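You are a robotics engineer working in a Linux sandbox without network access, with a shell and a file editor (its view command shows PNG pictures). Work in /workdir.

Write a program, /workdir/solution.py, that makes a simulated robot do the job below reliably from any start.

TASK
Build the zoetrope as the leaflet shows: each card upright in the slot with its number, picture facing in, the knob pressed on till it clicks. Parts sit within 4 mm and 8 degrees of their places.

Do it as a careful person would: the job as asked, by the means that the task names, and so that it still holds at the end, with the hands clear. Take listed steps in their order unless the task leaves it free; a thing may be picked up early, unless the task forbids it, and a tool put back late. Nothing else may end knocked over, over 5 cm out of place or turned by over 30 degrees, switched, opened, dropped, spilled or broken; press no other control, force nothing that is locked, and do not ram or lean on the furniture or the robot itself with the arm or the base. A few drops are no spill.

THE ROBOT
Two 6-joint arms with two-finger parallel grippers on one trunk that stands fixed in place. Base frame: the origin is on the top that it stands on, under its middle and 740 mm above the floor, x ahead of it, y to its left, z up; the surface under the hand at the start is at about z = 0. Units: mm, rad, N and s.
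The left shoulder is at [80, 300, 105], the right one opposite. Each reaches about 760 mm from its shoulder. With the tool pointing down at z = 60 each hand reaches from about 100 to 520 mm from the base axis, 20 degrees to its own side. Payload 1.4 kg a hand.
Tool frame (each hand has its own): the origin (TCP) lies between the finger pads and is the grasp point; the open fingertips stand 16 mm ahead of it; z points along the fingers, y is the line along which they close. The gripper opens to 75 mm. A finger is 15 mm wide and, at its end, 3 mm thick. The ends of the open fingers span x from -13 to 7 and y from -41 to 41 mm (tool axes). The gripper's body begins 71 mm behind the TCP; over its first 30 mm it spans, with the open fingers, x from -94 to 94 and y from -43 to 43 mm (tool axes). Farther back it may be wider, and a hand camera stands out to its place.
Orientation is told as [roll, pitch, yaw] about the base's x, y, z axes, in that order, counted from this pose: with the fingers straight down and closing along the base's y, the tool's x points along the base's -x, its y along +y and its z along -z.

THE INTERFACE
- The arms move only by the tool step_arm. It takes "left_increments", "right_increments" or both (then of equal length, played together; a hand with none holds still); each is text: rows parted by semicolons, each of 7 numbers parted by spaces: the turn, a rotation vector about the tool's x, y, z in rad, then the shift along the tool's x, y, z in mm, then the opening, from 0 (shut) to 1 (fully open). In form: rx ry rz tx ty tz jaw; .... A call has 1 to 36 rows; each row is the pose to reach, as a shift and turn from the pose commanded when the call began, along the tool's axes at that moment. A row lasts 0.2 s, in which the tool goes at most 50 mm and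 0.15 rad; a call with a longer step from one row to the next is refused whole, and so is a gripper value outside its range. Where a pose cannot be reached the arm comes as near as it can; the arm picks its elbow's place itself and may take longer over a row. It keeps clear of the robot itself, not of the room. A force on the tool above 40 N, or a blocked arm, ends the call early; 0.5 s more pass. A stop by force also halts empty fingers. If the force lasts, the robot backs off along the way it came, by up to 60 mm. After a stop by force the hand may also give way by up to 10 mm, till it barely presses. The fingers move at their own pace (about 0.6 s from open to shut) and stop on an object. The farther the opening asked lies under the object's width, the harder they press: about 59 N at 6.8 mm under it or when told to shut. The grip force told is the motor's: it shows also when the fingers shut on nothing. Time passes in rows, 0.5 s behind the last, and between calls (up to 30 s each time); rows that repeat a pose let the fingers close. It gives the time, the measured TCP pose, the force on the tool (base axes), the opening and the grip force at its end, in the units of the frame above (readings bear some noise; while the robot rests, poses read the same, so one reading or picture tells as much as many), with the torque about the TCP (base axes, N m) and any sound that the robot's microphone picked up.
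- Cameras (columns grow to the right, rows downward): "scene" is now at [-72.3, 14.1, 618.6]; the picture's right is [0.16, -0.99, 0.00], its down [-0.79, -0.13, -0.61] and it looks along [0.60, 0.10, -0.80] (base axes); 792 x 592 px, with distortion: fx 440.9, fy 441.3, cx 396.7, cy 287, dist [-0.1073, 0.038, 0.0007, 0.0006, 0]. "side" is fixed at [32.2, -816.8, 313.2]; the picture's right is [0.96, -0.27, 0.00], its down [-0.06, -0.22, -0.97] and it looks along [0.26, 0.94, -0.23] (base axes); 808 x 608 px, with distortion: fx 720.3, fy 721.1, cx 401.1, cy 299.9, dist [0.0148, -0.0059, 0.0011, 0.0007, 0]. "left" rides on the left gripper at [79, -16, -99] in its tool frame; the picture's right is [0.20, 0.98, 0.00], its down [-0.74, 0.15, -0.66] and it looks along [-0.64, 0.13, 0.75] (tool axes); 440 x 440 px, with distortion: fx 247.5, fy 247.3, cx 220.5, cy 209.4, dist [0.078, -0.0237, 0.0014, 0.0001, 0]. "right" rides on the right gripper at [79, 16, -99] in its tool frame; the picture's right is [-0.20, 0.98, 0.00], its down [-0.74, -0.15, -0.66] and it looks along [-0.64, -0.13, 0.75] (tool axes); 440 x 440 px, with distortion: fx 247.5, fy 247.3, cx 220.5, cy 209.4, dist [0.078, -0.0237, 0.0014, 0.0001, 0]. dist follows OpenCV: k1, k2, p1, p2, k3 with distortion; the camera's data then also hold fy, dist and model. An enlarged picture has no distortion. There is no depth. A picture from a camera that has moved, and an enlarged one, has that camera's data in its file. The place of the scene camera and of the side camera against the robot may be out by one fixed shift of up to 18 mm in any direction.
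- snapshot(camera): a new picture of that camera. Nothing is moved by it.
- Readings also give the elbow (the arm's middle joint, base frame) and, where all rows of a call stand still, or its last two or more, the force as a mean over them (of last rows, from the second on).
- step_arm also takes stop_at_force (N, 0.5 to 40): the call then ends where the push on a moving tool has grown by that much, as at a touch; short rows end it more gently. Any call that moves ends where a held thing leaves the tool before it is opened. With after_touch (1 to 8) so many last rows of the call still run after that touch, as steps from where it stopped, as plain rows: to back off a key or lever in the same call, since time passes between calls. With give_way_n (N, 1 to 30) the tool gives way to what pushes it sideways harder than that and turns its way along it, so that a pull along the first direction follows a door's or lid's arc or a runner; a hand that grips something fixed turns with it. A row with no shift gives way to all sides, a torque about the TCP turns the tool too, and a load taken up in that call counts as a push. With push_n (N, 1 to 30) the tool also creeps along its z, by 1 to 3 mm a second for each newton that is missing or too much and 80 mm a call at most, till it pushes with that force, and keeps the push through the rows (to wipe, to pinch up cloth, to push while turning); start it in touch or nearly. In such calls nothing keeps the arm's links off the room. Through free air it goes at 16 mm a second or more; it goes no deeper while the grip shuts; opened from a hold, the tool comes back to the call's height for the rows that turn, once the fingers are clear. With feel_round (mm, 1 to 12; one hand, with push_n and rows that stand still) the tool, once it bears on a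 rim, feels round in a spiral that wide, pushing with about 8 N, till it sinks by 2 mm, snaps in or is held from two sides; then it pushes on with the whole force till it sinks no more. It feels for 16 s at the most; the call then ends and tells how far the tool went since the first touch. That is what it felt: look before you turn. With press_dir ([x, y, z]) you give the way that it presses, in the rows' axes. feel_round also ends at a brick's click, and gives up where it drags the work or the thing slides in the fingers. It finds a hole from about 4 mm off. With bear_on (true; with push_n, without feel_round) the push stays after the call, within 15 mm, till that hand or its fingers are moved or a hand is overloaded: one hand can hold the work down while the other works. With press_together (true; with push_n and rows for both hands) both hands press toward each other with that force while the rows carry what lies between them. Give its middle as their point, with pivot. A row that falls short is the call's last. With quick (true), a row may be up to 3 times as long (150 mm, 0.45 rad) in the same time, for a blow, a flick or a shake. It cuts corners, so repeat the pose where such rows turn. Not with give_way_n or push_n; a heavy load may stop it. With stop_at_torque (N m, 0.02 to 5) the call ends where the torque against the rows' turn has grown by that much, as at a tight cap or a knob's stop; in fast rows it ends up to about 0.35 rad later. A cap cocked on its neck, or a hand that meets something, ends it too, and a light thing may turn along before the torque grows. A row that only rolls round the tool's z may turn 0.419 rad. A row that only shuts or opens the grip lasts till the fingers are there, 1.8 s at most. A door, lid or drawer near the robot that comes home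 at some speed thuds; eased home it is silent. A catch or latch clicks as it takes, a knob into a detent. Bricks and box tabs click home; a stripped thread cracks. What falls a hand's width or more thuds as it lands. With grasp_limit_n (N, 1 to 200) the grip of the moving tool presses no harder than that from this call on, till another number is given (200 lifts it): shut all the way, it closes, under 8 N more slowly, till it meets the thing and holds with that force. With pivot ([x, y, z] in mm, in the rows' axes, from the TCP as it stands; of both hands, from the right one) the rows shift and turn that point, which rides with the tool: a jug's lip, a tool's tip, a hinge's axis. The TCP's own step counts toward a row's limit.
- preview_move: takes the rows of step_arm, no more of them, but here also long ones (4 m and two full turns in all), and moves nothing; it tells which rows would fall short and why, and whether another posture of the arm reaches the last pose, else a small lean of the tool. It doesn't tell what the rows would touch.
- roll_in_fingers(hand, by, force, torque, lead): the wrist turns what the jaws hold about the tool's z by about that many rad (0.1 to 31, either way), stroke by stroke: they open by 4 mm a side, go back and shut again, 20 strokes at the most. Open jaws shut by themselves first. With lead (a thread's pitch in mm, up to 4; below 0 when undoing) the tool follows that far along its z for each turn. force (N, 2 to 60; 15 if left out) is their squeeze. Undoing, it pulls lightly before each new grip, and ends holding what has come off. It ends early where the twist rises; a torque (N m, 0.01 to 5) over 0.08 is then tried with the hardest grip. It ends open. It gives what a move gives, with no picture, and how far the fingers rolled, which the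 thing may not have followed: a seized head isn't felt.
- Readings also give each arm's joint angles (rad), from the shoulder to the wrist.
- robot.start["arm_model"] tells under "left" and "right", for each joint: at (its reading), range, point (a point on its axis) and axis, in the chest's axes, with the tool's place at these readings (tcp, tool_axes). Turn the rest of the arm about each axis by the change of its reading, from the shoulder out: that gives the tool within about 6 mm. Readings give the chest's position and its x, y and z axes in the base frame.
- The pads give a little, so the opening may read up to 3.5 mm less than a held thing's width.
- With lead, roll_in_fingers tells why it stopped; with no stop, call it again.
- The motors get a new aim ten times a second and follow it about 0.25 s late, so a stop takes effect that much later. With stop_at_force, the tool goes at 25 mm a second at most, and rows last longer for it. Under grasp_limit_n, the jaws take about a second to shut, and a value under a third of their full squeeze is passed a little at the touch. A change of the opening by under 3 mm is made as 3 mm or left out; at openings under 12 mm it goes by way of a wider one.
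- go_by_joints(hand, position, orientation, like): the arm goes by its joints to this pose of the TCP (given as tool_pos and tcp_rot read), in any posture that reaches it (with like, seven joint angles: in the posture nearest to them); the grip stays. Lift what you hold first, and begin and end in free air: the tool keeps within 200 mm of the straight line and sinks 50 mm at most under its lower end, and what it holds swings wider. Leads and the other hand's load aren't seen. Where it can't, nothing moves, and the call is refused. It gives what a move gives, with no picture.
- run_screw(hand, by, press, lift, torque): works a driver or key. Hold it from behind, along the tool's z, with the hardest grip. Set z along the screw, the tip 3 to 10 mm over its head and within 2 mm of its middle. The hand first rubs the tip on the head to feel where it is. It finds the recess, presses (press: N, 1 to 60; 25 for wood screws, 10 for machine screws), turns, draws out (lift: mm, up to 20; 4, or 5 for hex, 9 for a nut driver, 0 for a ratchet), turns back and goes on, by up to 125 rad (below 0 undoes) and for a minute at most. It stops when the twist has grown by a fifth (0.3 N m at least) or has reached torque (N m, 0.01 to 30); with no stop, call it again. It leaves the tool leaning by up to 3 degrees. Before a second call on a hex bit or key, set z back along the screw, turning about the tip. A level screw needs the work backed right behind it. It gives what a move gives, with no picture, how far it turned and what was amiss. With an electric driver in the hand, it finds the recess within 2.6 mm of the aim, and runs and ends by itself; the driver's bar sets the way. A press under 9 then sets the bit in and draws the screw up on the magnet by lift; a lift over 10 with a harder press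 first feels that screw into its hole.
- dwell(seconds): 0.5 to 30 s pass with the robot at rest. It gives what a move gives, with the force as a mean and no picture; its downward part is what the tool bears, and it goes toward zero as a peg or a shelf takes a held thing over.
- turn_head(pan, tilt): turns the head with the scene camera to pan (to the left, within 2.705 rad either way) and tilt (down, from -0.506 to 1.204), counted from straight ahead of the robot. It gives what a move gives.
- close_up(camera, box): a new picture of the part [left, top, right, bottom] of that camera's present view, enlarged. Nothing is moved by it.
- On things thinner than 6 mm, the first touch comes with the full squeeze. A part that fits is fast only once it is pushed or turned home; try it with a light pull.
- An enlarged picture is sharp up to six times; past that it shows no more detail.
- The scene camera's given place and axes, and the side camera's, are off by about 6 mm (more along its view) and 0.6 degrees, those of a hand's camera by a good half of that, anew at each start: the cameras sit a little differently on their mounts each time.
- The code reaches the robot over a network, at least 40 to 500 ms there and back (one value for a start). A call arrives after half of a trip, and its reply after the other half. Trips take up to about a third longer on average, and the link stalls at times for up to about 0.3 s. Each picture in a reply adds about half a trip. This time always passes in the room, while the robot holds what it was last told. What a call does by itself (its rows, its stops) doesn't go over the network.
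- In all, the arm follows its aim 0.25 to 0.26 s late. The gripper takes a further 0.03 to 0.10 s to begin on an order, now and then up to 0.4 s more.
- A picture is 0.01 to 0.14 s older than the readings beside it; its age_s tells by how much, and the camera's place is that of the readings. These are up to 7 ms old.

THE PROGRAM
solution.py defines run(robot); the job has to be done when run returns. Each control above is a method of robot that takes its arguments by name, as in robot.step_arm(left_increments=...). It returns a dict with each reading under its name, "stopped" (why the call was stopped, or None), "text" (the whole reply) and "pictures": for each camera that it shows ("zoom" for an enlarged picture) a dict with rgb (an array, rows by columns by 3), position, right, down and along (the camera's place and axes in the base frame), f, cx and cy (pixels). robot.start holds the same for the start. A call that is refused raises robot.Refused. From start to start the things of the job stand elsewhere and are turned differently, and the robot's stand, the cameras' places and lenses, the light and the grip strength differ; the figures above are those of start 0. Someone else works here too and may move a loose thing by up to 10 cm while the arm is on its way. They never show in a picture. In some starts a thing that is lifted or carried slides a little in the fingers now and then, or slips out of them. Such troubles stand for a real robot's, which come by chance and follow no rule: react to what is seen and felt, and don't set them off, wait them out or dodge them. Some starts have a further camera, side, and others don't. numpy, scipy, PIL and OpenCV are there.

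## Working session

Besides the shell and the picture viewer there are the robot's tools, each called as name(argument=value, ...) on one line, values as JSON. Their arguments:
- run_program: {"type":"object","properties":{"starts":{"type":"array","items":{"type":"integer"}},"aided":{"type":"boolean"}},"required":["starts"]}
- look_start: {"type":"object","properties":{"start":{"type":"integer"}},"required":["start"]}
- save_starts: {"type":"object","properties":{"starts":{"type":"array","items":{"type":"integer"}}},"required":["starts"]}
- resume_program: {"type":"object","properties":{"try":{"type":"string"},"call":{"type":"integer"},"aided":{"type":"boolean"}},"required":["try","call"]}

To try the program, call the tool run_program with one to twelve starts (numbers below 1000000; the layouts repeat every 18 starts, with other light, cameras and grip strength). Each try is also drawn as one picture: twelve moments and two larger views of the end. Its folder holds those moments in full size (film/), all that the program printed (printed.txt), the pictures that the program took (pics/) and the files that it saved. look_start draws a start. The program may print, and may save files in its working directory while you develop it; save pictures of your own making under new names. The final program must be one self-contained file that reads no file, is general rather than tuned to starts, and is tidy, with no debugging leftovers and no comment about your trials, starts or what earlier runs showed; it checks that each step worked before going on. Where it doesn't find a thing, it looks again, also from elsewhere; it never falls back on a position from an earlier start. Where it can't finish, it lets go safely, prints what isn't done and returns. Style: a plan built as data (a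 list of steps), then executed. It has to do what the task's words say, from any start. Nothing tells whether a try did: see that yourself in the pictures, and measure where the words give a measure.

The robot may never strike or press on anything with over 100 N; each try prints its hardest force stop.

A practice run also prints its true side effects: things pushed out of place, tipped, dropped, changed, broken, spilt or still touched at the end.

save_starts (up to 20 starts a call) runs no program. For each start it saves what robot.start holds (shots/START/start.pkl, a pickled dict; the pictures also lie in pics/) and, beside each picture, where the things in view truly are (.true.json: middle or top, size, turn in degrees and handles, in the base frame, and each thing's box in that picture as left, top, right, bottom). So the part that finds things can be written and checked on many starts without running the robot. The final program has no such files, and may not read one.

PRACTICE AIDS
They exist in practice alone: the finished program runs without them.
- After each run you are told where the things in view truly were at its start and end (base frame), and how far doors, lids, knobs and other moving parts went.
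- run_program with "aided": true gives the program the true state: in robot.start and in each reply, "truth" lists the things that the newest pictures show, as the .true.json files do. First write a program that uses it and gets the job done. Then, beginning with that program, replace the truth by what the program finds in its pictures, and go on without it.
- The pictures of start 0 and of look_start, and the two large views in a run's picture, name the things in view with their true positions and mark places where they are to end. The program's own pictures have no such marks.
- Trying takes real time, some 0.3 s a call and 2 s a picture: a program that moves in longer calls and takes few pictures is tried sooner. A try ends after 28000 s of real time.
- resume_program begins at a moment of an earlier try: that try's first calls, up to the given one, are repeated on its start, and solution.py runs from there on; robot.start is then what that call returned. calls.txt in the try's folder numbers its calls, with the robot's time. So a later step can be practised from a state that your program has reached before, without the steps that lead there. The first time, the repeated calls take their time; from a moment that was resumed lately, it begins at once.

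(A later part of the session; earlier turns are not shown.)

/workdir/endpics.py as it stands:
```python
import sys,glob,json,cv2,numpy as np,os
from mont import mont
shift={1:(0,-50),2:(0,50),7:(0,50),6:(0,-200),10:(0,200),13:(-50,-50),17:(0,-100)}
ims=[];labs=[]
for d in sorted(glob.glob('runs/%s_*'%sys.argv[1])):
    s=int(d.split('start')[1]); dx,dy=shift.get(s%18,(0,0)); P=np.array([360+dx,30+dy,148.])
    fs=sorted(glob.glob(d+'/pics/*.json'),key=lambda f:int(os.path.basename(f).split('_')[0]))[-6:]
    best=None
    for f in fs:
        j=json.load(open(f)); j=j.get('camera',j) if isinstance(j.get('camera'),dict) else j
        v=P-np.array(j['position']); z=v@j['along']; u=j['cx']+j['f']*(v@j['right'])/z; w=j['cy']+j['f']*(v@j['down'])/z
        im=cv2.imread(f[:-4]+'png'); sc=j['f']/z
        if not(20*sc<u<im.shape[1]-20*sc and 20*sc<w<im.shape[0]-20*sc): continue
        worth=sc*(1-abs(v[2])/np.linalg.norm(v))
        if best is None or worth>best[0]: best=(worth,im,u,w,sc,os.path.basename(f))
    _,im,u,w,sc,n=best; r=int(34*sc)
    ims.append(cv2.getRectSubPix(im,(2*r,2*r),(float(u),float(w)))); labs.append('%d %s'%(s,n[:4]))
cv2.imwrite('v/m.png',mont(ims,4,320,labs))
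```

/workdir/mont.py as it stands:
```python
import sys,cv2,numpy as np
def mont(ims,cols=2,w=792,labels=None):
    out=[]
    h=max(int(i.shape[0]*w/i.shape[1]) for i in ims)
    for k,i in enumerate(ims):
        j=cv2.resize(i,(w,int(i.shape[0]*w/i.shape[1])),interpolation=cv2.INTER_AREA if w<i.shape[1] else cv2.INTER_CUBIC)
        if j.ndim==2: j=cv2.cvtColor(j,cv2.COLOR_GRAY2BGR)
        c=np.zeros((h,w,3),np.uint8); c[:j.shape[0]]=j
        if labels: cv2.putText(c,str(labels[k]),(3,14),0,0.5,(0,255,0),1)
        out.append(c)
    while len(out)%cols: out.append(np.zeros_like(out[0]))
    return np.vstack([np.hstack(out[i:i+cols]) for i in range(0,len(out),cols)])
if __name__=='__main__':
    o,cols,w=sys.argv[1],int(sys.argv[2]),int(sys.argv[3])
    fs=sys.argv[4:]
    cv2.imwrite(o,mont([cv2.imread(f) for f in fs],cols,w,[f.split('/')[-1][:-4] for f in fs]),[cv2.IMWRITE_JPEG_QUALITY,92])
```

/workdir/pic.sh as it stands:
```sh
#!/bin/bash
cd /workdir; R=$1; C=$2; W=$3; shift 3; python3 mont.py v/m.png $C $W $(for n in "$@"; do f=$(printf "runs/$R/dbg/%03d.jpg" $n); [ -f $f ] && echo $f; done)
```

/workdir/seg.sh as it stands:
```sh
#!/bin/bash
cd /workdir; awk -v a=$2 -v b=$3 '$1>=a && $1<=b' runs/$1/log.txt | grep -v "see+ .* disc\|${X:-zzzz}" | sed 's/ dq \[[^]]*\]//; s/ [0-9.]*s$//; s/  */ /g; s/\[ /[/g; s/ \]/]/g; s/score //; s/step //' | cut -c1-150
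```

View /workdir/v/m.png

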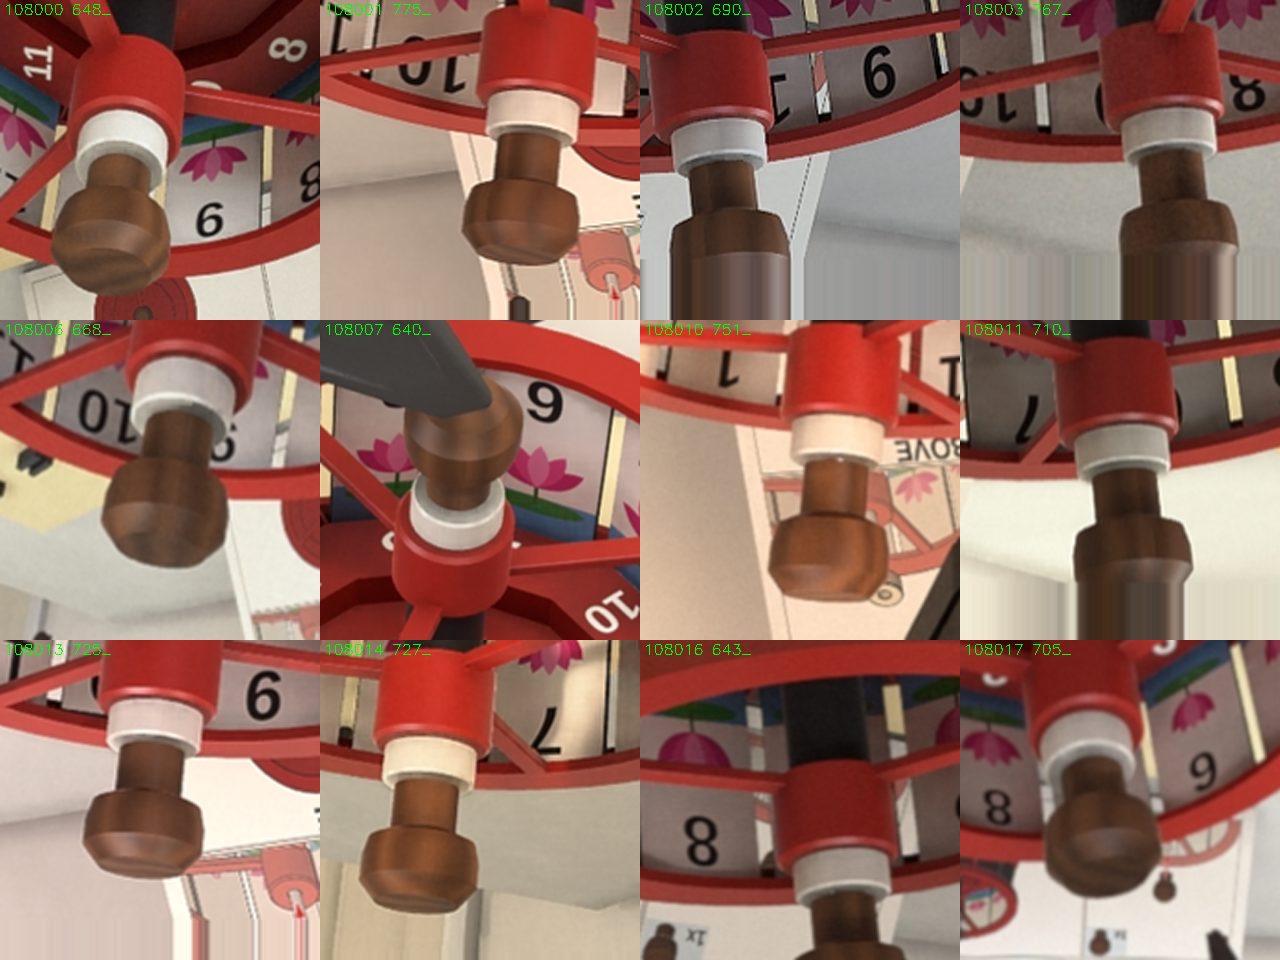

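run_program(starts=[108004,108005,108008,108009,108012,108015,234567,345683,456791,567910,678902,789018])

```text
start 108004: the program ran to its end; ended at 869 s after 631 calls; force stops 0; side effects: none; picture: runs/068_start108004/film.png
truly, at the start (base frame, mm): bearing collar middle [189.0, 160.0, 11.0], turned 60.0 degrees; slotted disc middle [232.0, 353.0, 27.0], turned 60.0 degrees; spacer sleeve middle [507.0, 365.0, 26.0], turned 132.0 degrees; picture card middle [260.0, -105.0, 41.0], turned -90.0 degrees; picture card middle [260.0, -177.0, 41.0], turned -90.0 degrees; picture card middle [260.0, -249.0, 41.0], turned -90.0 degrees; picture card middle [260.0, -321.0, 41.0], turned -90.0 degrees; picture card middle [355.0, -105.0, 41.0], turned -90.0 degrees; picture card middle [355.0, -177.0, 41.0], turned -90.0 degrees; picture card middle [355.0, -249.0, 41.0], turned -90.0 degrees; picture card middle [355.0, -321.0, 41.0], turned -90.0 degrees; picture card middle [450.0, -105.0, 41.0], turned -90.0 degrees; picture card middle [450.0, -177.0, 41.0], turned -90.0 degrees; picture card middle [450.0, -249.0, 41.0], turned -90.0 degrees; picture card middle [450.0, -321.0, 41.0], turned -90.0 degrees; top ring middle [435.0, 220.0, 22.0], turned -90.0 degrees
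truly, at the end (base frame, mm): bearing collar middle [361.0, 30.0, 42.0], turned 131.0 degrees; slotted disc middle [360.0, 30.0, 65.0], turned 122.0 degrees; spacer sleeve middle [360.0, 30.0, 98.0], turned -122.0 degrees; picture card middle [418.0, 66.0, 83.0], turned -58.0 degrees; picture card middle [292.0, 28.0, 83.0], turned 92.0 degrees; picture card middle [397.0, -27.0, 83.0], turned -148.0 degrees; picture card middle [324.0, 88.0, 83.0], turned 32.0 degrees; picture card middle [329.0, -28.0, 83.0], turned 152.0 degrees; picture card middle [358.0, 98.0, 83.0], turned 2.0 degrees; picture card middle [420.0, -2.0, 83.0], turned -118.0 degrees; picture card middle [303.0, -6.0, 83.0], turned 122.0 degrees; picture card middle [363.0, -37.0, 83.0], turned -178.0 degrees; picture card middle [300.0, 62.0, 83.0], turned 62.0 degrees; picture card middle [428.0, 32.0, 83.0], turned -88.0 degrees; picture card middle [392.0, 90.0, 83.0], turned -28.0 degrees; top ring middle [360.0, 30.0, 120.0], turned -119.0 degrees

start 108005: the program ran to its end; ended at 641 s after 556 calls; force stops 0; side effects: none; picture: runs/068_start108005/film.png
truly, at the start (base frame, mm): bearing collar middle [204.0, 230.0, 16.0], turned 178.0 degrees; slotted disc middle [242.0, 418.0, 27.0], turned 13.0 degrees; spacer sleeve middle [498.0, 348.0, 26.0], turned 100.0 degrees; picture card middle [260.0, -105.0, 41.0], turned -90.0 degrees; picture card middle [260.0, -177.0, 41.0], turned -90.0 degrees; picture card middle [260.0, -249.0, 41.0], turned -90.0 degrees; picture card middle [260.0, -321.0, 41.0], turned -90.0 degrees; picture card middle [355.0, -105.0, 41.0], turned -90.0 degrees; picture card middle [355.0, -177.0, 41.0], turned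 -90.0 degrees; picture card middle [355.0, -249.0, 41.0], turned -90.0 degrees; picture card middle [355.0, -321.0, 41.0], turned -90.0 degrees; picture card middle [450.0, -105.0, 41.0], turned -90.0 degrees; picture card middle [450.0, -177.0, 41.0], turned -90.0 degrees; picture card middle [450.0, -249.0, 41.0], turned -90.0 degrees; picture card middle [450.0, -321.0, 41.0], turned -90.0 degrees; top ring middle [435.0, 220.0, 22.0], turned -90.0 degrees
truly, at the end (base frame, mm): slotted disc middle [360.0, 30.0, 65.0], turned 120.0 degrees; spacer sleeve middle [360.0, 30.0, 98.0], turned -97.0 degrees; picture card middle [419.0, 64.0, 83.0], turned -60.0 degrees; picture card middle [294.0, 31.0, 83.0], turned 90.0 degrees; picture card middle [393.0, -27.0, 83.0], turned -150.0 degrees; picture card middle [327.0, 89.0, 83.0], turned 30.0 degrees; picture card middle [326.0, -29.0, 83.0], turned 150.0 degrees; picture card middle [360.0, 98.0, 83.0], turned 0.0 degrees; picture card middle [419.0, -4.0, 83.0], turned -121.0 degrees; picture card middle [301.0, -3.0, 83.0], turned 120.0 degrees; picture card middle [360.0, -37.0, 83.0], turned 180.0 degrees; picture card middle [302.0, 65.0, 83.0], turned 60.0 degrees; picture card middle [428.0, 30.0, 83.0], turned -90.0 degrees; picture card middle [394.0, 89.0, 83.0], turned -30.0 degrees; top ring middle [360.0, 30.0, 120.0], turned -121.0 degrees; thrust washer middle [360.0, 30.0, 136.0], turned -104.0 degrees

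start 108008: the program ran to its end; ended at 837 s after 651 calls; force stops 0; side effects: none; picture: runs/068_start108008/film.png
truly, at the start (base frame, mm): bearing collar middle [211.0, 63.0, 16.0], turned 43.0 degrees; slotted disc middle [240.0, 392.0, 27.0], turned 68.0 degrees; spacer sleeve middle [415.0, 392.0, 26.0], turned -122.0 degrees; picture card middle [260.0, -105.0, 41.0], turned -90.0 degrees; picture card middle [260.0, -177.0, 41.0], turned -90.0 degrees; picture card middle [260.0, -249.0, 41.0], turned -90.0 degrees; picture card middle [260.0, -321.0, 41.0], turned -90.0 degrees; picture card middle [355.0, -105.0, 41.0], turned -90.0 degrees; picture card middle [355.0, -177.0, 41.0], turned -90.0 degrees; picture card middle [355.0, -249.0, 41.0], turned -90.0 degrees; picture card middle [355.0, -321.0, 41.0], turned -90.0 degrees; picture card middle [450.0, -105.0, 41.0], turned -90.0 degrees; picture card middle [450.0, -177.0, 41.0], turned -90.0 degrees; picture card middle [450.0, -249.0, 41.0], turned -90.0 degrees; picture card middle [450.0, -321.0, 41.0], turned -90.0 degrees; top ring middle [435.0, 220.0, 22.0], turned -90.0 degrees
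truly, at the end (base frame, mm): bearing collar middle [361.0, 30.0, 42.0], turned 13.0 degrees; slotted disc middle [360.0, 31.0, 65.0], turned 132.0 degrees; spacer sleeve middle [360.0, 31.0, 98.0], turned -23.0 degrees; picture card middle [411.0, 76.0, 83.0], turned -48.0 degrees; picture card middle [293.0, 17.0, 83.0], turned 102.0 degrees; picture card middle [404.0, -18.0, 83.0], turned -138.0 degrees; picture card middle [315.0, 81.0, 83.0], turned 42.0 degrees; picture card middle [339.0, -34.0, 83.0], turned 162.0 degrees; picture card middle [346.0, 97.0, 83.0], turned 12.0 degrees; picture card middle [425.0, 10.0, 83.0], turned -108.0 degrees; picture card middle [309.0, -15.0, 83.0], turned 132.0 degrees; picture card middle [374.0, -36.0, 83.0], turned -167.0 degrees; picture card middle [296.0, 52.0, 83.0], turned 72.0 degrees; picture card middle [426.0, 45.0, 83.0], turned -78.0 degrees; picture card middle [381.0, 95.0, 83.0], turned -18.0 degrees; top ring middle [361.0, 30.0, 120.0], turned -108.0 degrees
put the collar on the spindle: the right arm stopped: stopped in row 7 (right hand): the held thing left the tool; the commanded pose is now the measured one

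start 108009: the program ran to its end; ended at 739 s after 603 calls; force stops 0; side effects: none; picture: runs/068_start108009/film.png
truly, at the start (base frame, mm): bearing collar middle [225.0, 249.0, 16.0], turned 12.0 degrees; slotted disc middle [344.0, 443.0, 26.0], turned -93.0 degrees; spacer sleeve middle [456.0, 323.0, 26.0], turned 98.0 degrees; picture card middle [260.0, -105.0, 41.0], turned -90.0 degrees; picture card middle [260.0, -177.0, 41.0], turned -90.0 degrees; picture card middle [260.0, -249.0, 41.0], turned -90.0 degrees; picture card middle [260.0, -321.0, 41.0], turned -90.0 degrees; picture card middle [355.0, -105.0, 41.0], turned -90.0 degrees; picture card middle [355.0, -177.0, 41.0], turned -90.0 degrees; picture card middle [355.0, -249.0, 41.0], turned -90.0 degrees; picture card middle [355.0, -321.0, 41.0], turned -90.0 degrees; picture card middle [450.0, -105.0, 41.0], turned -90.0 degrees; picture card middle [450.0, -177.0, 41.0], turned -90.0 degrees; picture card middle [450.0, -249.0, 41.0], turned -90.0 degrees; picture card middle [450.0, -321.0, 41.0], turned -90.0 degrees; top ring middle [435.0, 220.0, 22.0], turned -90.0 degrees
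truly, at the end (base frame, mm): slotted disc middle [360.0, 30.0, 65.0], turned 134.0 degrees; spacer sleeve middle [360.0, 30.0, 98.0], turned 23.0 degrees; picture card middle [409.0, 77.0, 83.0], turned -46.0 degrees; picture card middle [293.0, 14.0, 83.0], turned 104.0 degrees; picture card middle [406.0, -19.0, 83.0], turned -137.0 degrees; picture card middle [313.0, 79.0, 83.0], turned 44.0 degrees; picture card middle [340.0, -35.0, 83.0], turned 163.0 degrees; picture card middle [344.0, 96.0, 83.0], turned 14.0 degrees; picture card middle [425.0, 10.0, 83.0], turned -106.0 degrees; picture card middle [311.0, -17.0, 83.0], turned 134.0 degrees; picture card middle [376.0, -36.0, 83.0], turned -166.0 degrees; picture card middle [295.0, 49.0, 83.0], turned 73.0 degrees; picture card middle [426.0, 46.0, 83.0], turned -76.0 degrees; picture card middle [379.0, 95.0, 83.0], turned -17.0 degrees; top ring middle [360.0, 30.0, 120.0], turned -107.0 degrees; thrust washer middle [360.0, 30.0, 136.0], turned -105.0 degrees

start 108012: the program ran to its end; ended at 722 s after 612 calls; force stops 0; side effects: none; picture: runs/068_start108012/film.png
truly, at the start (base frame, mm): bearing collar middle [192.0, 217.0, 12.0], turned 28.0 degrees; slotted disc middle [290.0, 335.0, 27.0], turned -90.0 degrees; spacer sleeve middle [401.0, 354.0, 26.0], turned 116.0 degrees; picture card middle [260.0, -105.0, 41.0], turned -90.0 degrees; picture card middle [260.0, -177.0, 41.0], turned -90.0 degrees; picture card middle [260.0, -249.0, 41.0], turned -90.0 degrees; picture card middle [260.0, -321.0, 41.0], turned -90.0 degrees; picture card middle [355.0, -105.0, 41.0], turned -90.0 degrees; picture card middle [355.0, -177.0, 41.0], turned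 -90.0 degrees; picture card middle [355.0, -249.0, 41.0], turned -90.0 degrees; picture card middle [355.0, -321.0, 41.0], turned -90.0 degrees; picture card middle [450.0, -105.0, 41.0], turned -90.0 degrees; picture card middle [450.0, -177.0, 41.0], turned -90.0 degrees; picture card middle [450.0, -249.0, 41.0], turned -90.0 degrees; picture card middle [450.0, -321.0, 41.0], turned -90.0 degrees; top ring middle [435.0, 220.0, 22.0], turned -90.0 degrees
truly, at the end (base frame, mm): bearing collar middle [360.0, 30.0, 42.0], turned 76.0 degrees; slotted disc middle [360.0, 30.0, 65.0], turned 139.0 degrees; spacer sleeve middle [360.0, 30.0, 98.0], turned 16.0 degrees; picture card middle [405.0, 81.0, 83.0], turned -41.0 degrees; picture card middle [296.0, 8.0, 83.0], turned 109.0 degrees; picture card middle [411.0, -15.0, 83.0], turned -131.0 degrees; picture card middle [309.0, 75.0, 83.0], turned 49.0 degrees; picture card middle [346.0, -37.0, 83.0], turned 169.0 degrees; picture card middle [338.0, 95.0, 83.0], turned 19.0 degrees; picture card middle [427.0, 17.0, 83.0], turned -101.0 degrees; picture card middle [315.0, -21.0, 83.0], turned 139.0 degrees; picture card middle [382.0, -34.0, 83.0], turned -161.0 degrees; picture card middle [293.0, 43.0, 83.0], turned 79.0 degrees; picture card middle [425.0, 52.0, 83.0], turned -71.0 degrees; picture card middle [374.0, 97.0, 83.0], turned -11.0 degrees; top ring middle [360.0, 30.0, 120.0], turned -101.0 degrees

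start 108015: the program ran to its end; ended at 815 s after 584 calls; force stops 0; side effects: none; picture: runs/068_start108015/film.png
truly, at the start (base frame, mm): bearing collar middle [175.0, 138.0, 6.0], turned 46.0 degrees; slotted disc middle [255.0, 425.0, 27.0], turned 103.0 degrees; spacer sleeve middle [404.0, 368.0, 26.0], turned -40.0 degrees; picture card middle [260.0, -105.0, 41.0], turned -90.0 degrees; picture card middle [260.0, -177.0, 41.0], turned -90.0 degrees; picture card middle [260.0, -249.0, 41.0], turned -90.0 degrees; picture card middle [260.0, -321.0, 41.0], turned -90.0 degrees; picture card middle [355.0, -105.0, 41.0], turned -90.0 degrees; picture card middle [355.0, -177.0, 41.0], turned -90.0 degrees; picture card middle [355.0, -249.0, 41.0], turned -90.0 degrees; picture card middle [355.0, -321.0, 41.0], turned -90.0 degrees; picture card middle [450.0, -105.0, 41.0], turned -90.0 degrees; picture card middle [450.0, -177.0, 41.0], turned -90.0 degrees; picture card middle [450.0, -249.0, 41.0], turned -90.0 degrees; picture card middle [450.0, -321.0, 41.0], turned -90.0 degrees; top ring middle [435.0, 220.0, 22.0], turned -90.0 degrees
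truly, at the end (base frame, mm): bearing collar middle [360.0, 30.0, 42.0], turned 16.0 degrees; slotted disc middle [360.0, 30.0, 65.0], turned 135.0 degrees; spacer sleeve middle [360.0, 30.0, 98.0], turned 31.0 degrees; picture card middle [407.0, 79.0, 83.0], turned -44.0 degrees; picture card middle [294.0, 12.0, 83.0], turned 105.0 degrees; picture card middle [408.0, -17.0, 83.0], turned -134.0 degrees; picture card middle [311.0, 78.0, 83.0], turned 45.0 degrees; picture card middle [343.0, -35.0, 83.0], turned 166.0 degrees; picture card middle [341.0, 96.0, 83.0], turned 15.0 degrees; picture card middle [424.0, 14.0, 83.0], turned -105.0 degrees; picture card middle [312.0, -18.0, 83.0], turned 135.0 degrees; picture card middle [378.0, -35.0, 83.0], turned -164.0 degrees; picture card middle [294.0, 48.0, 83.0], turned 75.0 degrees; picture card middle [425.0, 49.0, 83.0], turned -75.0 degrees; picture card middle [377.0, 96.0, 83.0], turned -15.0 degrees; top ring middle [361.0, 30.0, 120.0], turned -104.0 degrees

start 234567: the program ran to its end; ended at 976 s after 696 calls; force stops 0; side effects: none; picture: runs/068_start234567/film.png
truly, at the start (base frame, mm): bearing collar middle [225.0, 249.0, 16.0], turned 12.0 degrees; slotted disc middle [344.0, 443.0, 26.0], turned -93.0 degrees; spacer sleeve middle [456.0, 323.0, 26.0], turned 98.0 degrees; picture card middle [260.0, -105.0, 41.0], turned -90.0 degrees; picture card middle [260.0, -177.0, 41.0], turned -90.0 degrees; picture card middle [260.0, -249.0, 41.0], turned -90.0 degrees; picture card middle [260.0, -321.0, 41.0], turned -90.0 degrees; picture card middle [355.0, -105.0, 41.0], turned -90.0 degrees; picture card middle [355.0, -177.0, 41.0], turned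 -90.0 degrees; picture card middle [355.0, -249.0, 41.0], turned -90.0 degrees; picture card middle [355.0, -321.0, 41.0], turned -90.0 degrees; picture card middle [450.0, -105.0, 41.0], turned -90.0 degrees; picture card middle [450.0, -177.0, 41.0], turned -90.0 degrees; picture card middle [450.0, -249.0, 41.0], turned -90.0 degrees; picture card middle [450.0, -321.0, 41.0], turned -90.0 degrees; top ring middle [435.0, 220.0, 22.0], turned -90.0 degrees
truly, at the end (base frame, mm): bearing collar middle [360.0, 30.0, 42.0], turned -17.0 degrees; slotted disc middle [360.0, 30.0, 65.0], turned 140.0 degrees; spacer sleeve middle [360.0, 30.0, 98.0], turned 26.0 degrees; picture card middle [403.0, 82.0, 83.0], turned -40.0 degrees; picture card middle [296.0, 6.0, 83.0], turned 110.0 degrees; picture card middle [413.0, -14.0, 83.0], turned -130.0 degrees; picture card middle [308.0, 73.0, 83.0], turned 50.0 degrees; picture card middle [349.0, -37.0, 83.0], turned 171.0 degrees; picture card middle [337.0, 94.0, 83.0], turned 20.0 degrees; picture card middle [427.0, 19.0, 83.0], turned -100.0 degrees; picture card middle [317.0, -22.0, 83.0], turned 141.0 degrees; picture card middle [383.0, -34.0, 83.0], turned -159.0 degrees; picture card middle [293.0, 41.0, 83.0], turned 80.0 degrees; picture card middle [424.0, 54.0, 83.0], turned -70.0 degrees; picture card middle [372.0, 97.0, 83.0], turned -10.0 degrees; top ring middle [361.0, 30.0, 120.0], turned -100.0 degrees
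put the disc on the spindle: the left arm stopped: stopped in row 5 (left hand): the held thing left the tool; the commanded pose is now the measured one

start 345683: the program ran to its end; ended at 1226 s after 737 calls; force stops 0; side effects: none; picture: runs/068_start345683/film.png
truly, at the start (base frame, mm): bearing collar middle [216.0, 221.0, 16.0], turned 16.0 degrees; slotted disc middle [261.0, 432.0, 27.0], turned -144.0 degrees; spacer sleeve middle [550.0, 387.0, 9.0], turned 96.0 degrees; picture card middle [260.0, -105.0, 41.0], turned -90.0 degrees; picture card middle [260.0, -177.0, 41.0], turned -90.0 degrees; picture card middle [260.0, -249.0, 41.0], turned -90.0 degrees; picture card middle [260.0, -321.0, 41.0], turned -90.0 degrees; picture card middle [355.0, -105.0, 41.0], turned -90.0 degrees; picture card middle [355.0, -177.0, 41.0], turned -90.0 degrees; picture card middle [355.0, -249.0, 41.0], turned -90.0 degrees; picture card middle [355.0, -321.0, 41.0], turned -90.0 degrees; picture card middle [450.0, -105.0, 41.0], turned -90.0 degrees; picture card middle [450.0, -177.0, 41.0], turned -90.0 degrees; picture card middle [450.0, -249.0, 41.0], turned -90.0 degrees; picture card middle [450.0, -321.0, 41.0], turned -90.0 degrees; top ring middle [435.0, 220.0, 22.0], turned -90.0 degrees
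truly, at the end (base frame, mm): bearing collar middle [361.0, 30.0, 42.0], turned -4.0 degrees; slotted disc middle [360.0, 30.0, 65.0], turned -119.0 degrees; spacer sleeve middle [360.0, 30.0, 98.0], turned -168.0 degrees; picture card middle [300.0, 63.0, 83.0], turned 61.0 degrees; picture card middle [395.0, -28.0, 83.0], turned -149.0 degrees; picture card middle [393.0, 90.0, 83.0], turned -30.0 degrees; picture card middle [327.0, -29.0, 83.0], turned 151.0 degrees; picture card middle [428.0, 31.0, 83.0], turned -89.0 degrees; picture card middle [302.0, -5.0, 83.0], turned 121.0 degrees; picture card middle [359.0, 98.0, 83.0], turned 1.0 degrees; picture card middle [420.0, -3.0, 83.0], turned -119.0 degrees; picture card middle [418.0, 65.0, 83.0], turned -59.0 degrees; picture card middle [361.0, -38.0, 83.0], turned -179.0 degrees; picture card middle [325.0, 89.0, 83.0], turned 31.0 degrees; picture card middle [292.0, 29.0, 83.0], turned 91.0 degrees; top ring middle [361.0, 30.0, 120.0], turned -119.0 degrees
stand card 5 in its slot: the card 5 doesn't go into its slot

start 456791: the program ran to its end; ended at 818 s after 654 calls; force stops 0; side effects: none; picture: runs/068_start456791/film.png
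truly, at the start (base frame, mm): bearing collar middle [204.0, 230.0, 16.0], turned 178.0 degrees; slotted disc middle [242.0, 418.0, 27.0], turned 13.0 degrees; spacer sleeve middle [498.0, 348.0, 26.0], turned 100.0 degrees; picture card middle [260.0, -105.0, 41.0], turned -90.0 degrees; picture card middle [260.0, -177.0, 41.0], turned -90.0 degrees; picture card middle [260.0, -249.0, 41.0], turned -90.0 degrees; picture card middle [260.0, -321.0, 41.0], turned -90.0 degrees; picture card middle [355.0, -105.0, 41.0], turned -90.0 degrees; picture card middle [355.0, -177.0, 41.0], turned -90.0 degrees; picture card middle [355.0, -249.0, 41.0], turned -90.0 degrees; picture card middle [355.0, -321.0, 41.0], turned -90.0 degrees; picture card middle [450.0, -105.0, 41.0], turned -90.0 degrees; picture card middle [450.0, -177.0, 41.0], turned -90.0 degrees; picture card middle [450.0, -249.0, 41.0], turned -90.0 degrees; picture card middle [450.0, -321.0, 41.0], turned -90.0 degrees; top ring middle [435.0, 220.0, 22.0], turned -90.0 degrees
truly, at the end (base frame, mm): bearing collar middle [360.0, 30.0, 42.0], turned 118.0 degrees; slotted disc middle [360.0, 30.0, 65.0], turned 120.0 degrees; spacer sleeve middle [360.0, 30.0, 98.0], turned -131.0 degrees; picture card middle [417.0, 63.0, 83.0], turned -60.0 degrees; picture card middle [292.0, 31.0, 83.0], turned 90.0 degrees; picture card middle [394.0, -29.0, 83.0], turned -150.0 degrees; picture card middle [326.0, 89.0, 83.0], turned 30.0 degrees; picture card middle [325.0, -28.0, 83.0], turned 150.0 degrees; picture card middle [360.0, 98.0, 83.0], turned 0.0 degrees; picture card middle [419.0, -4.0, 83.0], turned -121.0 degrees; picture card middle [301.0, -3.0, 83.0], turned 120.0 degrees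; picture card middle [360.0, -38.0, 83.0], turned 180.0 degrees; picture card middle [301.0, 65.0, 83.0], turned 59.0 degrees; picture card middle [428.0, 30.0, 83.0], turned -90.0 degrees; picture card middle [393.0, 87.0, 83.0], turned -30.0 degrees; top ring middle [360.0, 30.0, 120.0], turned -120.0 degrees
put the collar on the spindle: the right arm stopped: stopped in row 4 (right hand): the held thing left the tool; the commanded pose is now the measured one
put the sleeve on the spindle: the fingers don't get round the sleeve that way

start 567910: the program ran to its end; ended at 1150 s after 686 calls; force stops 0; side effects: none; picture: runs/068_start567910/film.png
truly, at the start (base frame, mm): bearing collar middle [139.0, 412.0, 6.0], turned 115.0 degrees; slotted disc middle [216.0, 593.0, 27.0], turned -53.0 degrees; spacer sleeve middle [493.0, 554.0, 26.0], turned -36.0 degrees; picture card middle [260.0, 95.0, 41.0], turned -90.0 degrees; picture card middle [260.0, 23.0, 41.0], turned -90.0 degrees; picture card middle [260.0, -49.0, 41.0], turned -90.0 degrees; picture card middle [260.0, -121.0, 41.0], turned -90.0 degrees; picture card middle [355.0, 95.0, 41.0], turned -90.0 degrees; picture card middle [355.0, 23.0, 41.0], turned -90.0 degrees; picture card middle [355.0, -49.0, 41.0], turned -90.0 degrees; picture card middle [355.0, -121.0, 41.0], turned -90.0 degrees; picture card middle [450.0, 95.0, 41.0], turned -90.0 degrees; picture card middle [450.0, 23.0, 41.0], turned -90.0 degrees; picture card middle [450.0, -49.0, 41.0], turned -90.0 degrees; picture card middle [450.0, -121.0, 41.0], turned -90.0 degrees; top ring middle [435.0, 420.0, 22.0], turned -90.0 degrees
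truly, at the end (base frame, mm): bearing collar middle [360.0, 230.0, 42.0], turned -97.0 degrees; slotted disc middle [360.0, 230.0, 65.0], turned -165.0 degrees; spacer sleeve middle [360.0, 230.0, 98.0], turned -110.0 degrees; picture card middle [342.0, 296.0, 83.0], turned 15.0 degrees; picture card middle [342.0, 164.0, 83.0], turned 166.0 degrees; picture card middle [425.0, 248.0, 83.0], turned -74.0 degrees; picture card middle [294.0, 212.0, 83.0], turned 106.0 degrees; picture card middle [408.0, 182.0, 83.0], turned -135.0 degrees; picture card middle [294.0, 247.0, 83.0], turned 75.0 degrees; picture card middle [406.0, 277.0, 83.0], turned -45.0 degrees; picture card middle [378.0, 164.0, 83.0], turned -164.0 degrees; picture card middle [426.0, 213.0, 83.0], turned -105.0 degrees; picture card middle [312.0, 182.0, 83.0], turned 135.0 degrees; picture card middle [377.0, 296.0, 83.0], turned -15.0 degrees; picture card middle [311.0, 278.0, 83.0], turned 46.0 degrees; top ring middle [360.0, 230.0, 120.0], turned -165.0 degrees
stand card 12 in its slot: the card 12 is not where it was

start 678902: the program ran to its end; ended at 1144 s after 676 calls; force stops 0; side effects: none; picture: runs/068_start678902/film.png
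truly, at the start (base frame, mm): bearing collar middle [239.0, 237.0, 16.0], turned -25.0 degrees; slotted disc middle [278.0, 433.0, 27.0], turned 117.0 degrees; spacer sleeve middle [546.0, 359.0, 9.0], turned -86.0 degrees; picture card middle [260.0, -105.0, 41.0], turned -90.0 degrees; picture card middle [260.0, -177.0, 41.0], turned -90.0 degrees; picture card middle [260.0, -249.0, 41.0], turned -90.0 degrees; picture card middle [260.0, -321.0, 41.0], turned -90.0 degrees; picture card middle [355.0, -105.0, 41.0], turned -90.0 degrees; picture card middle [355.0, -177.0, 41.0], turned -90.0 degrees; picture card middle [355.0, -249.0, 41.0], turned -90.0 degrees; picture card middle [355.0, -321.0, 41.0], turned -90.0 degrees; picture card middle [450.0, -105.0, 41.0], turned -90.0 degrees; picture card middle [450.0, -177.0, 41.0], turned -90.0 degrees; picture card middle [450.0, -249.0, 41.0], turned -90.0 degrees; picture card middle [450.0, -321.0, 41.0], turned -90.0 degrees; top ring middle [385.0, 210.0, 22.0], turned 78.0 degrees
truly, at the end (base frame, mm): bearing collar middle [361.0, 30.0, 42.0], turned -55.0 degrees; slotted disc middle [360.0, 31.0, 65.0], turned 123.0 degrees; spacer sleeve middle [360.0, 31.0, 98.0], turned -84.0 degrees; picture card middle [417.0, 69.0, 83.0], turned -57.0 degrees; picture card middle [292.0, 27.0, 83.0], turned 94.0 degrees; picture card middle [398.0, -26.0, 83.0], turned -147.0 degrees; picture card middle [323.0, 87.0, 83.0], turned 33.0 degrees; picture card middle [330.0, -30.0, 83.0], turned 153.0 degrees; picture card middle [356.0, 99.0, 83.0], turned 3.0 degrees; picture card middle [421.0, 1.0, 83.0], turned -117.0 degrees; picture card middle [304.0, -6.0, 83.0], turned 124.0 degrees;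 picture card middle [365.0, -37.0, 83.0], turned -176.0 degrees; picture card middle [300.0, 62.0, 83.0], turned 63.0 degrees; picture card middle [428.0, 35.0, 83.0], turned -87.0 degrees; picture card middle [391.0, 92.0, 83.0], turned -27.0 degrees; top ring middle [360.0, 31.0, 120.0], turned 3.0 degrees

start 789018: the program ran to its end; ended at 849 s after 627 calls; force stops 0; side effects: none; picture: runs/068_start789018/film.png
truly, at the start (base frame, mm): bearing collar middle [110.0, -97.0, 6.0], turned -166.0 degrees; slotted disc middle [217.0, 152.0, 27.0], turned 130.0 degrees; spacer sleeve middle [432.0, 189.0, 26.0], turned 111.0 degrees; picture card middle [260.0, -305.0, 41.0], turned -90.0 degrees; picture card middle [260.0, -377.0, 41.0], turned -90.0 degrees; picture card middle [260.0, -449.0, 41.0], turned -90.0 degrees; picture card middle [260.0, -521.0, 41.0], turned -90.0 degrees; picture card middle [355.0, -305.0, 41.0], turned -90.0 degrees; picture card middle [355.0, -377.0, 41.0], turned -90.0 degrees; picture card middle [355.0, -449.0, 41.0], turned -90.0 degrees; picture card middle [355.0, -521.0, 41.0], turned -90.0 degrees; picture card middle [450.0, -305.0, 41.0], turned -90.0 degrees; picture card middle [450.0, -377.0, 41.0], turned -90.0 degrees; picture card middle [450.0, -449.0, 41.0], turned -90.0 degrees; picture card middle [450.0, -521.0, 41.0], turned -90.0 degrees; top ring middle [435.0, 20.0, 22.0], turned -90.0 degrees
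truly, at the end (base frame, mm): bearing collar middle [360.0, -171.0, 42.0], turned 164.0 degrees; slotted disc middle [360.0, -170.0, 65.0], turned 107.0 degrees; spacer sleeve middle [361.0, -170.0, 98.0], turned 111.0 degrees; picture card middle [425.0, -150.0, 83.0], turned -73.0 degrees; picture card middle [296.0, -155.0, 83.0], turned 77.0 degrees; picture card middle [381.0, -235.0, 83.0], turned -162.0 degrees; picture card middle [341.0, -105.0, 83.0], turned 17.0 degrees; picture card middle [314.0, -220.0, 83.0], turned 137.0 degrees; picture card middle [375.0, -104.0, 83.0], turned -13.0 degrees; picture card middle [410.0, -216.0, 83.0], turned -132.0 degrees; picture card middle [296.0, -190.0, 83.0], turned 107.0 degrees; picture card middle [346.0, -236.0, 83.0], turned 167.0 degrees; picture card middle [311.0, -124.0, 83.0], turned 47.0 degrees; picture card middle [427.0, -185.0, 83.0], turned -103.0 degrees; picture card middle [407.0, -120.0, 83.0], turned -43.0 degrees; top ring middle [360.0, -170.0, 120.0], turned -133.0 degrees
press the knob on till it clicks: the right arm has no clear way
```

```bash
cd /workdir && python3 endpics.py 068; for r in runs/068_*; do echo "$r: $(cut -c1-90 $r/printed.txt | tr '\n' '|')"; done; grep -i "snap\|click" runs/068_start789018/calls.txt | grep -v snapshot | head -3; cmp solution.py bak/solution_067.py && echo same; ls STOP 2>/dev/null
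```

```text
runs/068_start108004: 
runs/068_start108005: 
runs/068_start108008: put the collar on the spindle: the right arm stopped: stopped in row 7 (right hand): the h|
runs/068_start108009: 
runs/068_start108012: 
runs/068_start108015: 
runs/068_start234567: put the disc on the spindle: the left arm stopped: stopped in row 5 (left hand): the held |
runs/068_start345683: stand card 5 in its slot: the card 5 doesn't go into its slot|
runs/068_start456791: put the collar on the spindle: the right arm stopped: stopped in row 4 (right hand): the h|put the sleeve on the spindle: the fingers don't get round the sleeve that way|
runs/068_start567910: stand card 12 in its slot: the card 12 is not where it was|
runs/068_start678902: 
runs/068_start789018: press the knob on till it clicks: the right arm has no clear way|
same
```

View /workdir/v/m.png

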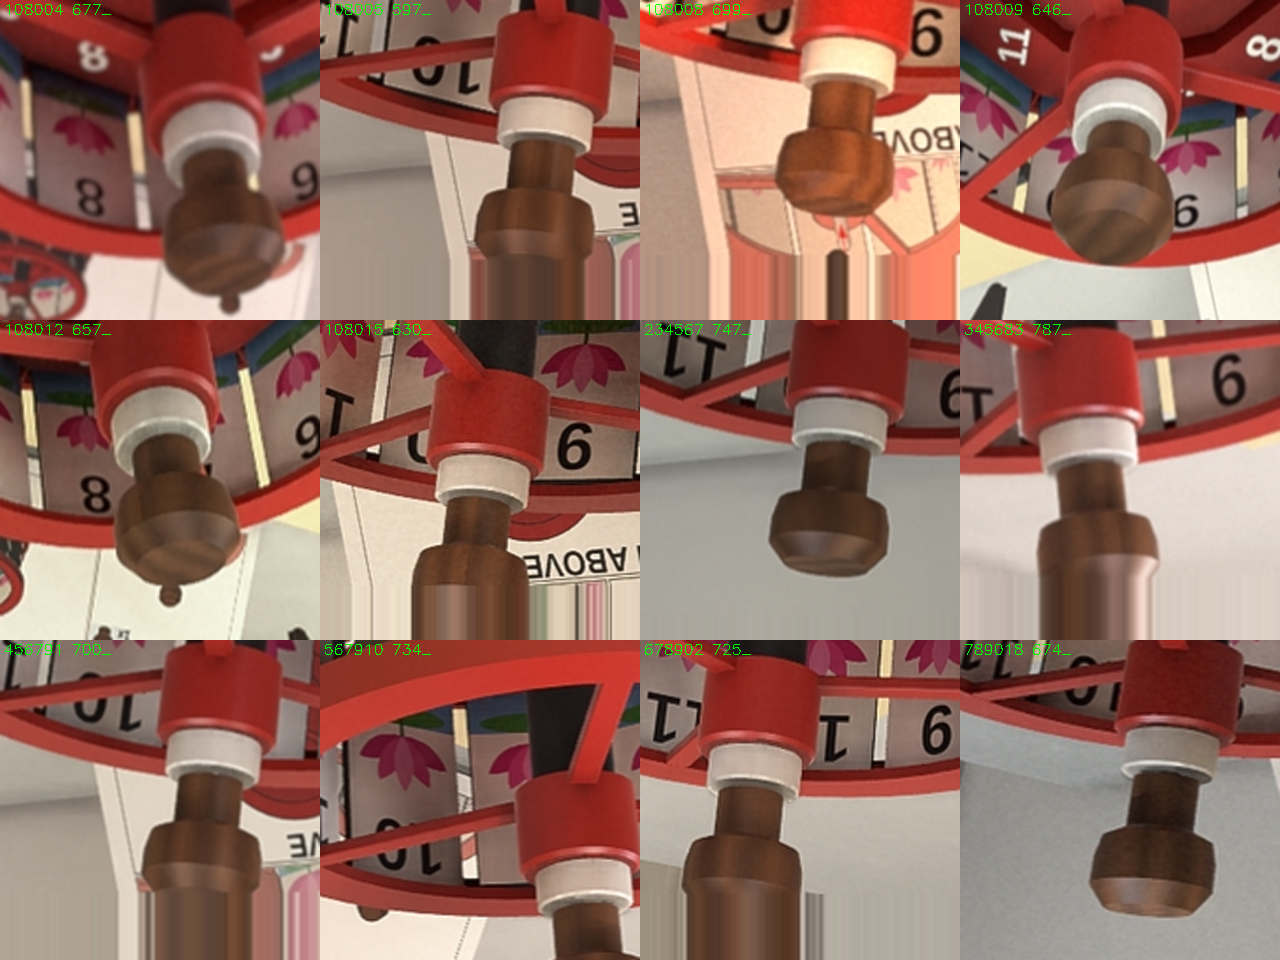

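```bash
cd /workdir && for r in runs/0[3-6]*; do n=${r##*start}; l=$((n%18)); if [ $l = 6 -o $l = 10 ]; then echo "$l $r: $(cut -c1-75 $r/printed.txt | head -4 | tr '\n' '|') $(grep -h PRINT $r/log.txt 2>/dev/null | cut -c1-80 | head -3 | tr '\n' '|')"; fi; done | sort -n | cut -c1-260; head -c 500 runs/068_start567910/calls.txt; grep -n "turn_head" runs/068_start567910/calls.txt runs/067_start108010/calls.txt | cut -c1-140 | tail -12
```

```text
6 runs/034_start78:  
6 runs/035_start32964:  426 PRINT stand card 8 in its slot: the card 8 doesn't go into its slot|482 PRINT stand card 8 in its slot: the card 8 doesn't go into its slot|494 PRINT stand card 8 in its slot: the card 8 didn't stay where it was put|
6 runs/035_start8520:  
6 runs/037_start1212:  584 PRINT press the knob on till it clicks: the right arm has no clear way|
6 runs/039_start50010: stand card 4 in its slot: the card 4 doesn't go into its slot|stand card 4 in its slot: the right arm can't reach|stand card 4 in its slot: the card 4 is not to be seen at its slot|stand card 4 in its slot: the right arm can't reach| 
6 runs/040_start60018: put the disc on the spindle: the right arm stopped: stopped in row 5 (right| 
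6 runs/042_start50010:  
6 runs/042_start70008:  110 PRINT put the sleeve on the spindle: the sleeve is not where it was|
6 runs/042_start70026:  
6 runs/043_start80016:  
6 runs/046_start90006:  
6 runs/067_start108006: press the knob on till it clicks: the right arm has no clear way| 
6 runs/068_start789018: press the knob on till it clicks: the right arm has no clear way| 
10 runs/034_start82: stand card 12 in its slot: the card 12 is not where it was| 556 PRINT stand card 12 in its slot: the card 12 is not where it was|
10 runs/038_start1414:  
10 runs/039_start50014: put the sleeve on the spindle: the sleeve is not where it was|stand card 12 in its slot: the card 12 is not where it was| 
10 runs/040_start60022: stand card 12 in its slot: the card 12 is not where it was| 
10 runs/042_start70030:  509 PRINT stand card 12 in its slot: the card 12 is not where it was|
10 runs/043_start80020: look at the stand with each hand: there is no room for a hand to look from|look at the stand with each hand: there is no room for a hand to look from|look at the stand with each hand: there is no room for a hand to look from|look at the
10 runs/044_start80020:   74 PRINT look at the stand with each hand: there is no room for a hand to look | 76 PRINT look at the stand with each hand: there is no room for a hand to look | 78 PRINT look at the stand with each hand: there is no room for a hand t
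10 runs/045_start80020:  
10 runs/046_start90010: put the ring over the cards: the ring is not where it was| 
10 runs/046_start90028:  
10 runs/067_start108010: stand card 12 in its slot: the card 12 is not where it was| 
10 runs/068_start567910: stand card 12 in its slot: the card 12 is not where it was| 
1 1.0 s go_by_joints
2 1.3 s close_up
3 6.0 s step_arm
4 6.3 s close_up
5 7.5 s go_by_joints
6 7.8 s close_up
7 12.5 s step_arm
8 12.8 s close_up
9 13.2 s snapshot
10 13.7 s close_up
11 15.3 s turn_head
12 15.5 s snapshot
13 15.9 s close_up
14 16.3 s snapshot
15 16.7 s snapshot
16 17.3 s close_up
17 17.9 s close_up
18 18.6 s close_up
19 19.1 s close_up
20 19.8 s close_up
21 20.4 s close_up
22 20.9 s close_up
23 21.5 s close_up
24 22.1 s close_up
25 22.7 s close_up
26 23.2 s close_up
27 23.8 s clruns/068_start567910/calls.txt:32:32 28.2 s turn_head
runs/068_start567910/calls.txt:39:39 37.6 s turn_head
runs/068_start567910/calls.txt:50:50 50.0 s turn_head
runs/068_start567910/calls.txt:59:59 62.8 s turn_head
runs/068_start567910/calls.txt:67:67 73.0 s turn_head
runs/068_start567910/calls.txt:73:73 82.6 s turn_head
runs/067_start108010/calls.txt:30:30 18.6 s turn_head
runs/067_start108010/calls.txt:37:37 26.4 s turn_head
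runs/067_start108010/calls.txt:48:48 36.2 s turn_head
runs/067_start108010/calls.txt:57:57 47.1 s turn_head
runs/067_start108010/calls.txt:63:63 55.0 s turn_head
runs/067_start108010/calls.txt:69:69 63.0 s turn_head
```

```bash
cd /workdir && ./seg.sh 042_start70030 504 535 | grep -v "candidate\|skew\|see.* card [0-9] \|see.* card 1[01]" | head -30; echo; ./seg.sh 037_start1212 574 596 | grep -v "candidate\| see" | head -24; ./pic.sh 042_start70030 2 440 509
```

```text
504 see scene disc 0.68/0.68 n 479 sur 0.5 [-0.1 0.1 -0.1] [0.1 -0. -0.]
504 see left disc 0.69/0.67 n 314 sur 0.7 [-0.4 -0.1 -0.8] [0.1 0. -0.]
504 see right disc 0.70/0.70 n 267 sur 0.3 [0.1 0.1 -0.] [0.1 0. 0.]
504 SAVED 18 real 1324 sim 806 cpu 54
504 PICK card 12 left cost 6.5 lean 20 at [353.9 95.3 10.] q [-0.5 0.3 1.7 1. -0.3 -0.9] to [420.3 263.8 51.2] [-0. 0.3 1.6 1.1 -0.3 -0.9]
505 drive right by [-51.3 -656.8 32.9] short [-1. 0.4 -0.2] F [0.3, -3.7, 2.9] w 75.1
506 drive left by [-42.3 -187.1 -28.] short [-0.4 1. 0.6] F [3.2, -1.5, 1.3] w 18.4
507 see left card 12 0.92/0.85 n 105 sur 0.3 [0.2 -0.8 -1.1] [-0. 0.1 0.]
507 see left board nothing
508 drive left by [-0.2 0.2 -40.2] short [-0.8 0.4 1.1] F [-4.8, 2.8, 0.0] w 18.4
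509 see left card 12 nothing
509 see+ left card 12 nothing
509 see left board nothing
509 PRINT stand card 12 in its slot: the card 12 is not where it was
510 drive left by [0.3 0.1 35.] short [-0.1 -0.3 -0.3] F [-1.0, 0.5, -2.9] w 18.4
513 see scene disc 0.62/0.63 n 410 sur 0.5 [-0. 0.1 -0.1] [0. -0.1 -0.1]
513 see left disc 0.74/0.74 n 16 sur 0.2 [-0.1 0.8 0.2] [0.1 0. 0.1]
513 see right disc nothing
514 see left stand nothing
514 see left board 0.90/0.89 n 169 sur 0.3 [-0.2 0.2 0.7] [0.1 -0.1 0.1]
517 see scene stand 0.76/0.58 n 34 sur 0.8 [0.2 0.2 -0.1] [-0.1 -0. 0.]
517 see scene board 0.89/0.89 n 335 sur 0.9 [0.2 -0. -0.1] [0.1 0.2 0.]
518 see scene card 12 0.96/0.97 n 147 sur 3.1 [3.2 0.1 -4.4] [-0.3 0.4 -0.2]
518 REFOUND scene 0.95 card 12 [353.5 95.5 41.] tilt 0 yaw -1
518 TURN -75
519 drive left by [4.4 128.4 80.8] short [0.8 0.2 0.1] F [2.0, -1.3, 2.5] w 43.2
520 see left disc 0.65/0.63 n 232 sur 0.5 [0.6 1.3 0.1] [-0.1 0.1 0.3]
520 see left sleeve 0.48/0.41 n 121 sur 2.1 [1.3 0.9 -1.4] [-0.2 -0.3 -0.1]
520 see+ left sleeve 0.47/0.32 n 119 sur 2.1 [1.5 1. -2.8] [-0.1 -0.7 -0.3]
521 drive left by [1. 1.8 -101.4] short [-0.2 -0.4 -0.1] F [0.5, -0.4, 1.3] w 43.2

575 rel washer [-0.7 -0.6 143.5] r[-0. 0.3 0.] 0.30
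576 drive right by [0.6 0.7 -13.3] short [-0.1 -0. 0.4] F [3.5, 1.8, 1.7] w 18.9
578 rel washer [0.3 -0.1 129.3] r[-0.2 0.2 0.] 0.29
579 drive right by [-0.4 0.1 -3.8] short [0.4 0. 0.2] F [3.9, 1.2, 3.5] w 18.9
580 grip right 31.9 -> 32.0 0.0
581 drive right by [0.1 -0.2 30.] short [0.2 -0.3 -0.3] F [-4.3, -1.4, -4.0] w 32.0
582 rel washer [-0.2 0.2 122.1] r[-0.1 -0. -0.] 0.48
582 SAVED 22 real 1981 sim 956 cpu 72
582 PICK knob right cost 5.8 lean 45 at [115.3 -152.1 6.8] q [0.9 0.2 2.1 1.1 0.2 -0.4] to [363.9 -173.8 140.2] [0.4 -0.3 2.1 0.6 -0.1 -0.1]
583 drive left by [78.7 20.8 -1.] short [-0.2 1.5 -0.3] F [-0.5, 0.9, -0.1] w 74.8
584 drive left by [-204.7 522.5 33.7] short [-0.1 0.8 1.3] F [1.1, 4.1, 2.8] w 74.8
584 PRINT press the knob on till it clicks: the right arm has no clear way
585 drive right by [0.1 -0.2 35.] short [0.3 0.5 -1.3] F [-5.0, -0.9, -3.7] w 32.0
585 PICK knob left cost 8.9 lean 45 at [115.3 -152.1 6.8] q [-1.1 0.7 1.4 1.1 -0.5 1.6] to [363.9 -173.8 140.2] [-1. 0.6 1. 0.8 -0.1 -0.]
586 drive right by [-221.4 -459.5 21.9] short [0.7 -0.1 0.7] F [1.5, -3.3, 2.1] w 32.0
587 drive left by [6.6 -764.8 -165.1] short [-0.5 1.5 -0.9] F [-2.8, 4.0, 0.1] w 39.8
589 drive left by [-2.9 2.7 -41.1] short [0.1 1.8 -0.8] F [-2.4, 4.9, -0.2] w 39.8
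591 grip left 0 -> 23.0 32.3
592 drive left by [0.2 0.5 30.] short [-0. -1.7 2.2] F [0.7, 0.4, -2.1] w 23.0
593 in hand [0.6 0.5 0.1] r[0.7 0. 0.7]
594 drive left by [225.8 -19.8 138.9] short [-1.4 -0.9 -1.] F [0.7, -1.4, 2.0] w 23.0
595 drive right by [51.8 345.9 -65.1] short [0.3 -1.3 0.3] F [1.4, -1.7, 1.9] w 75.0
```

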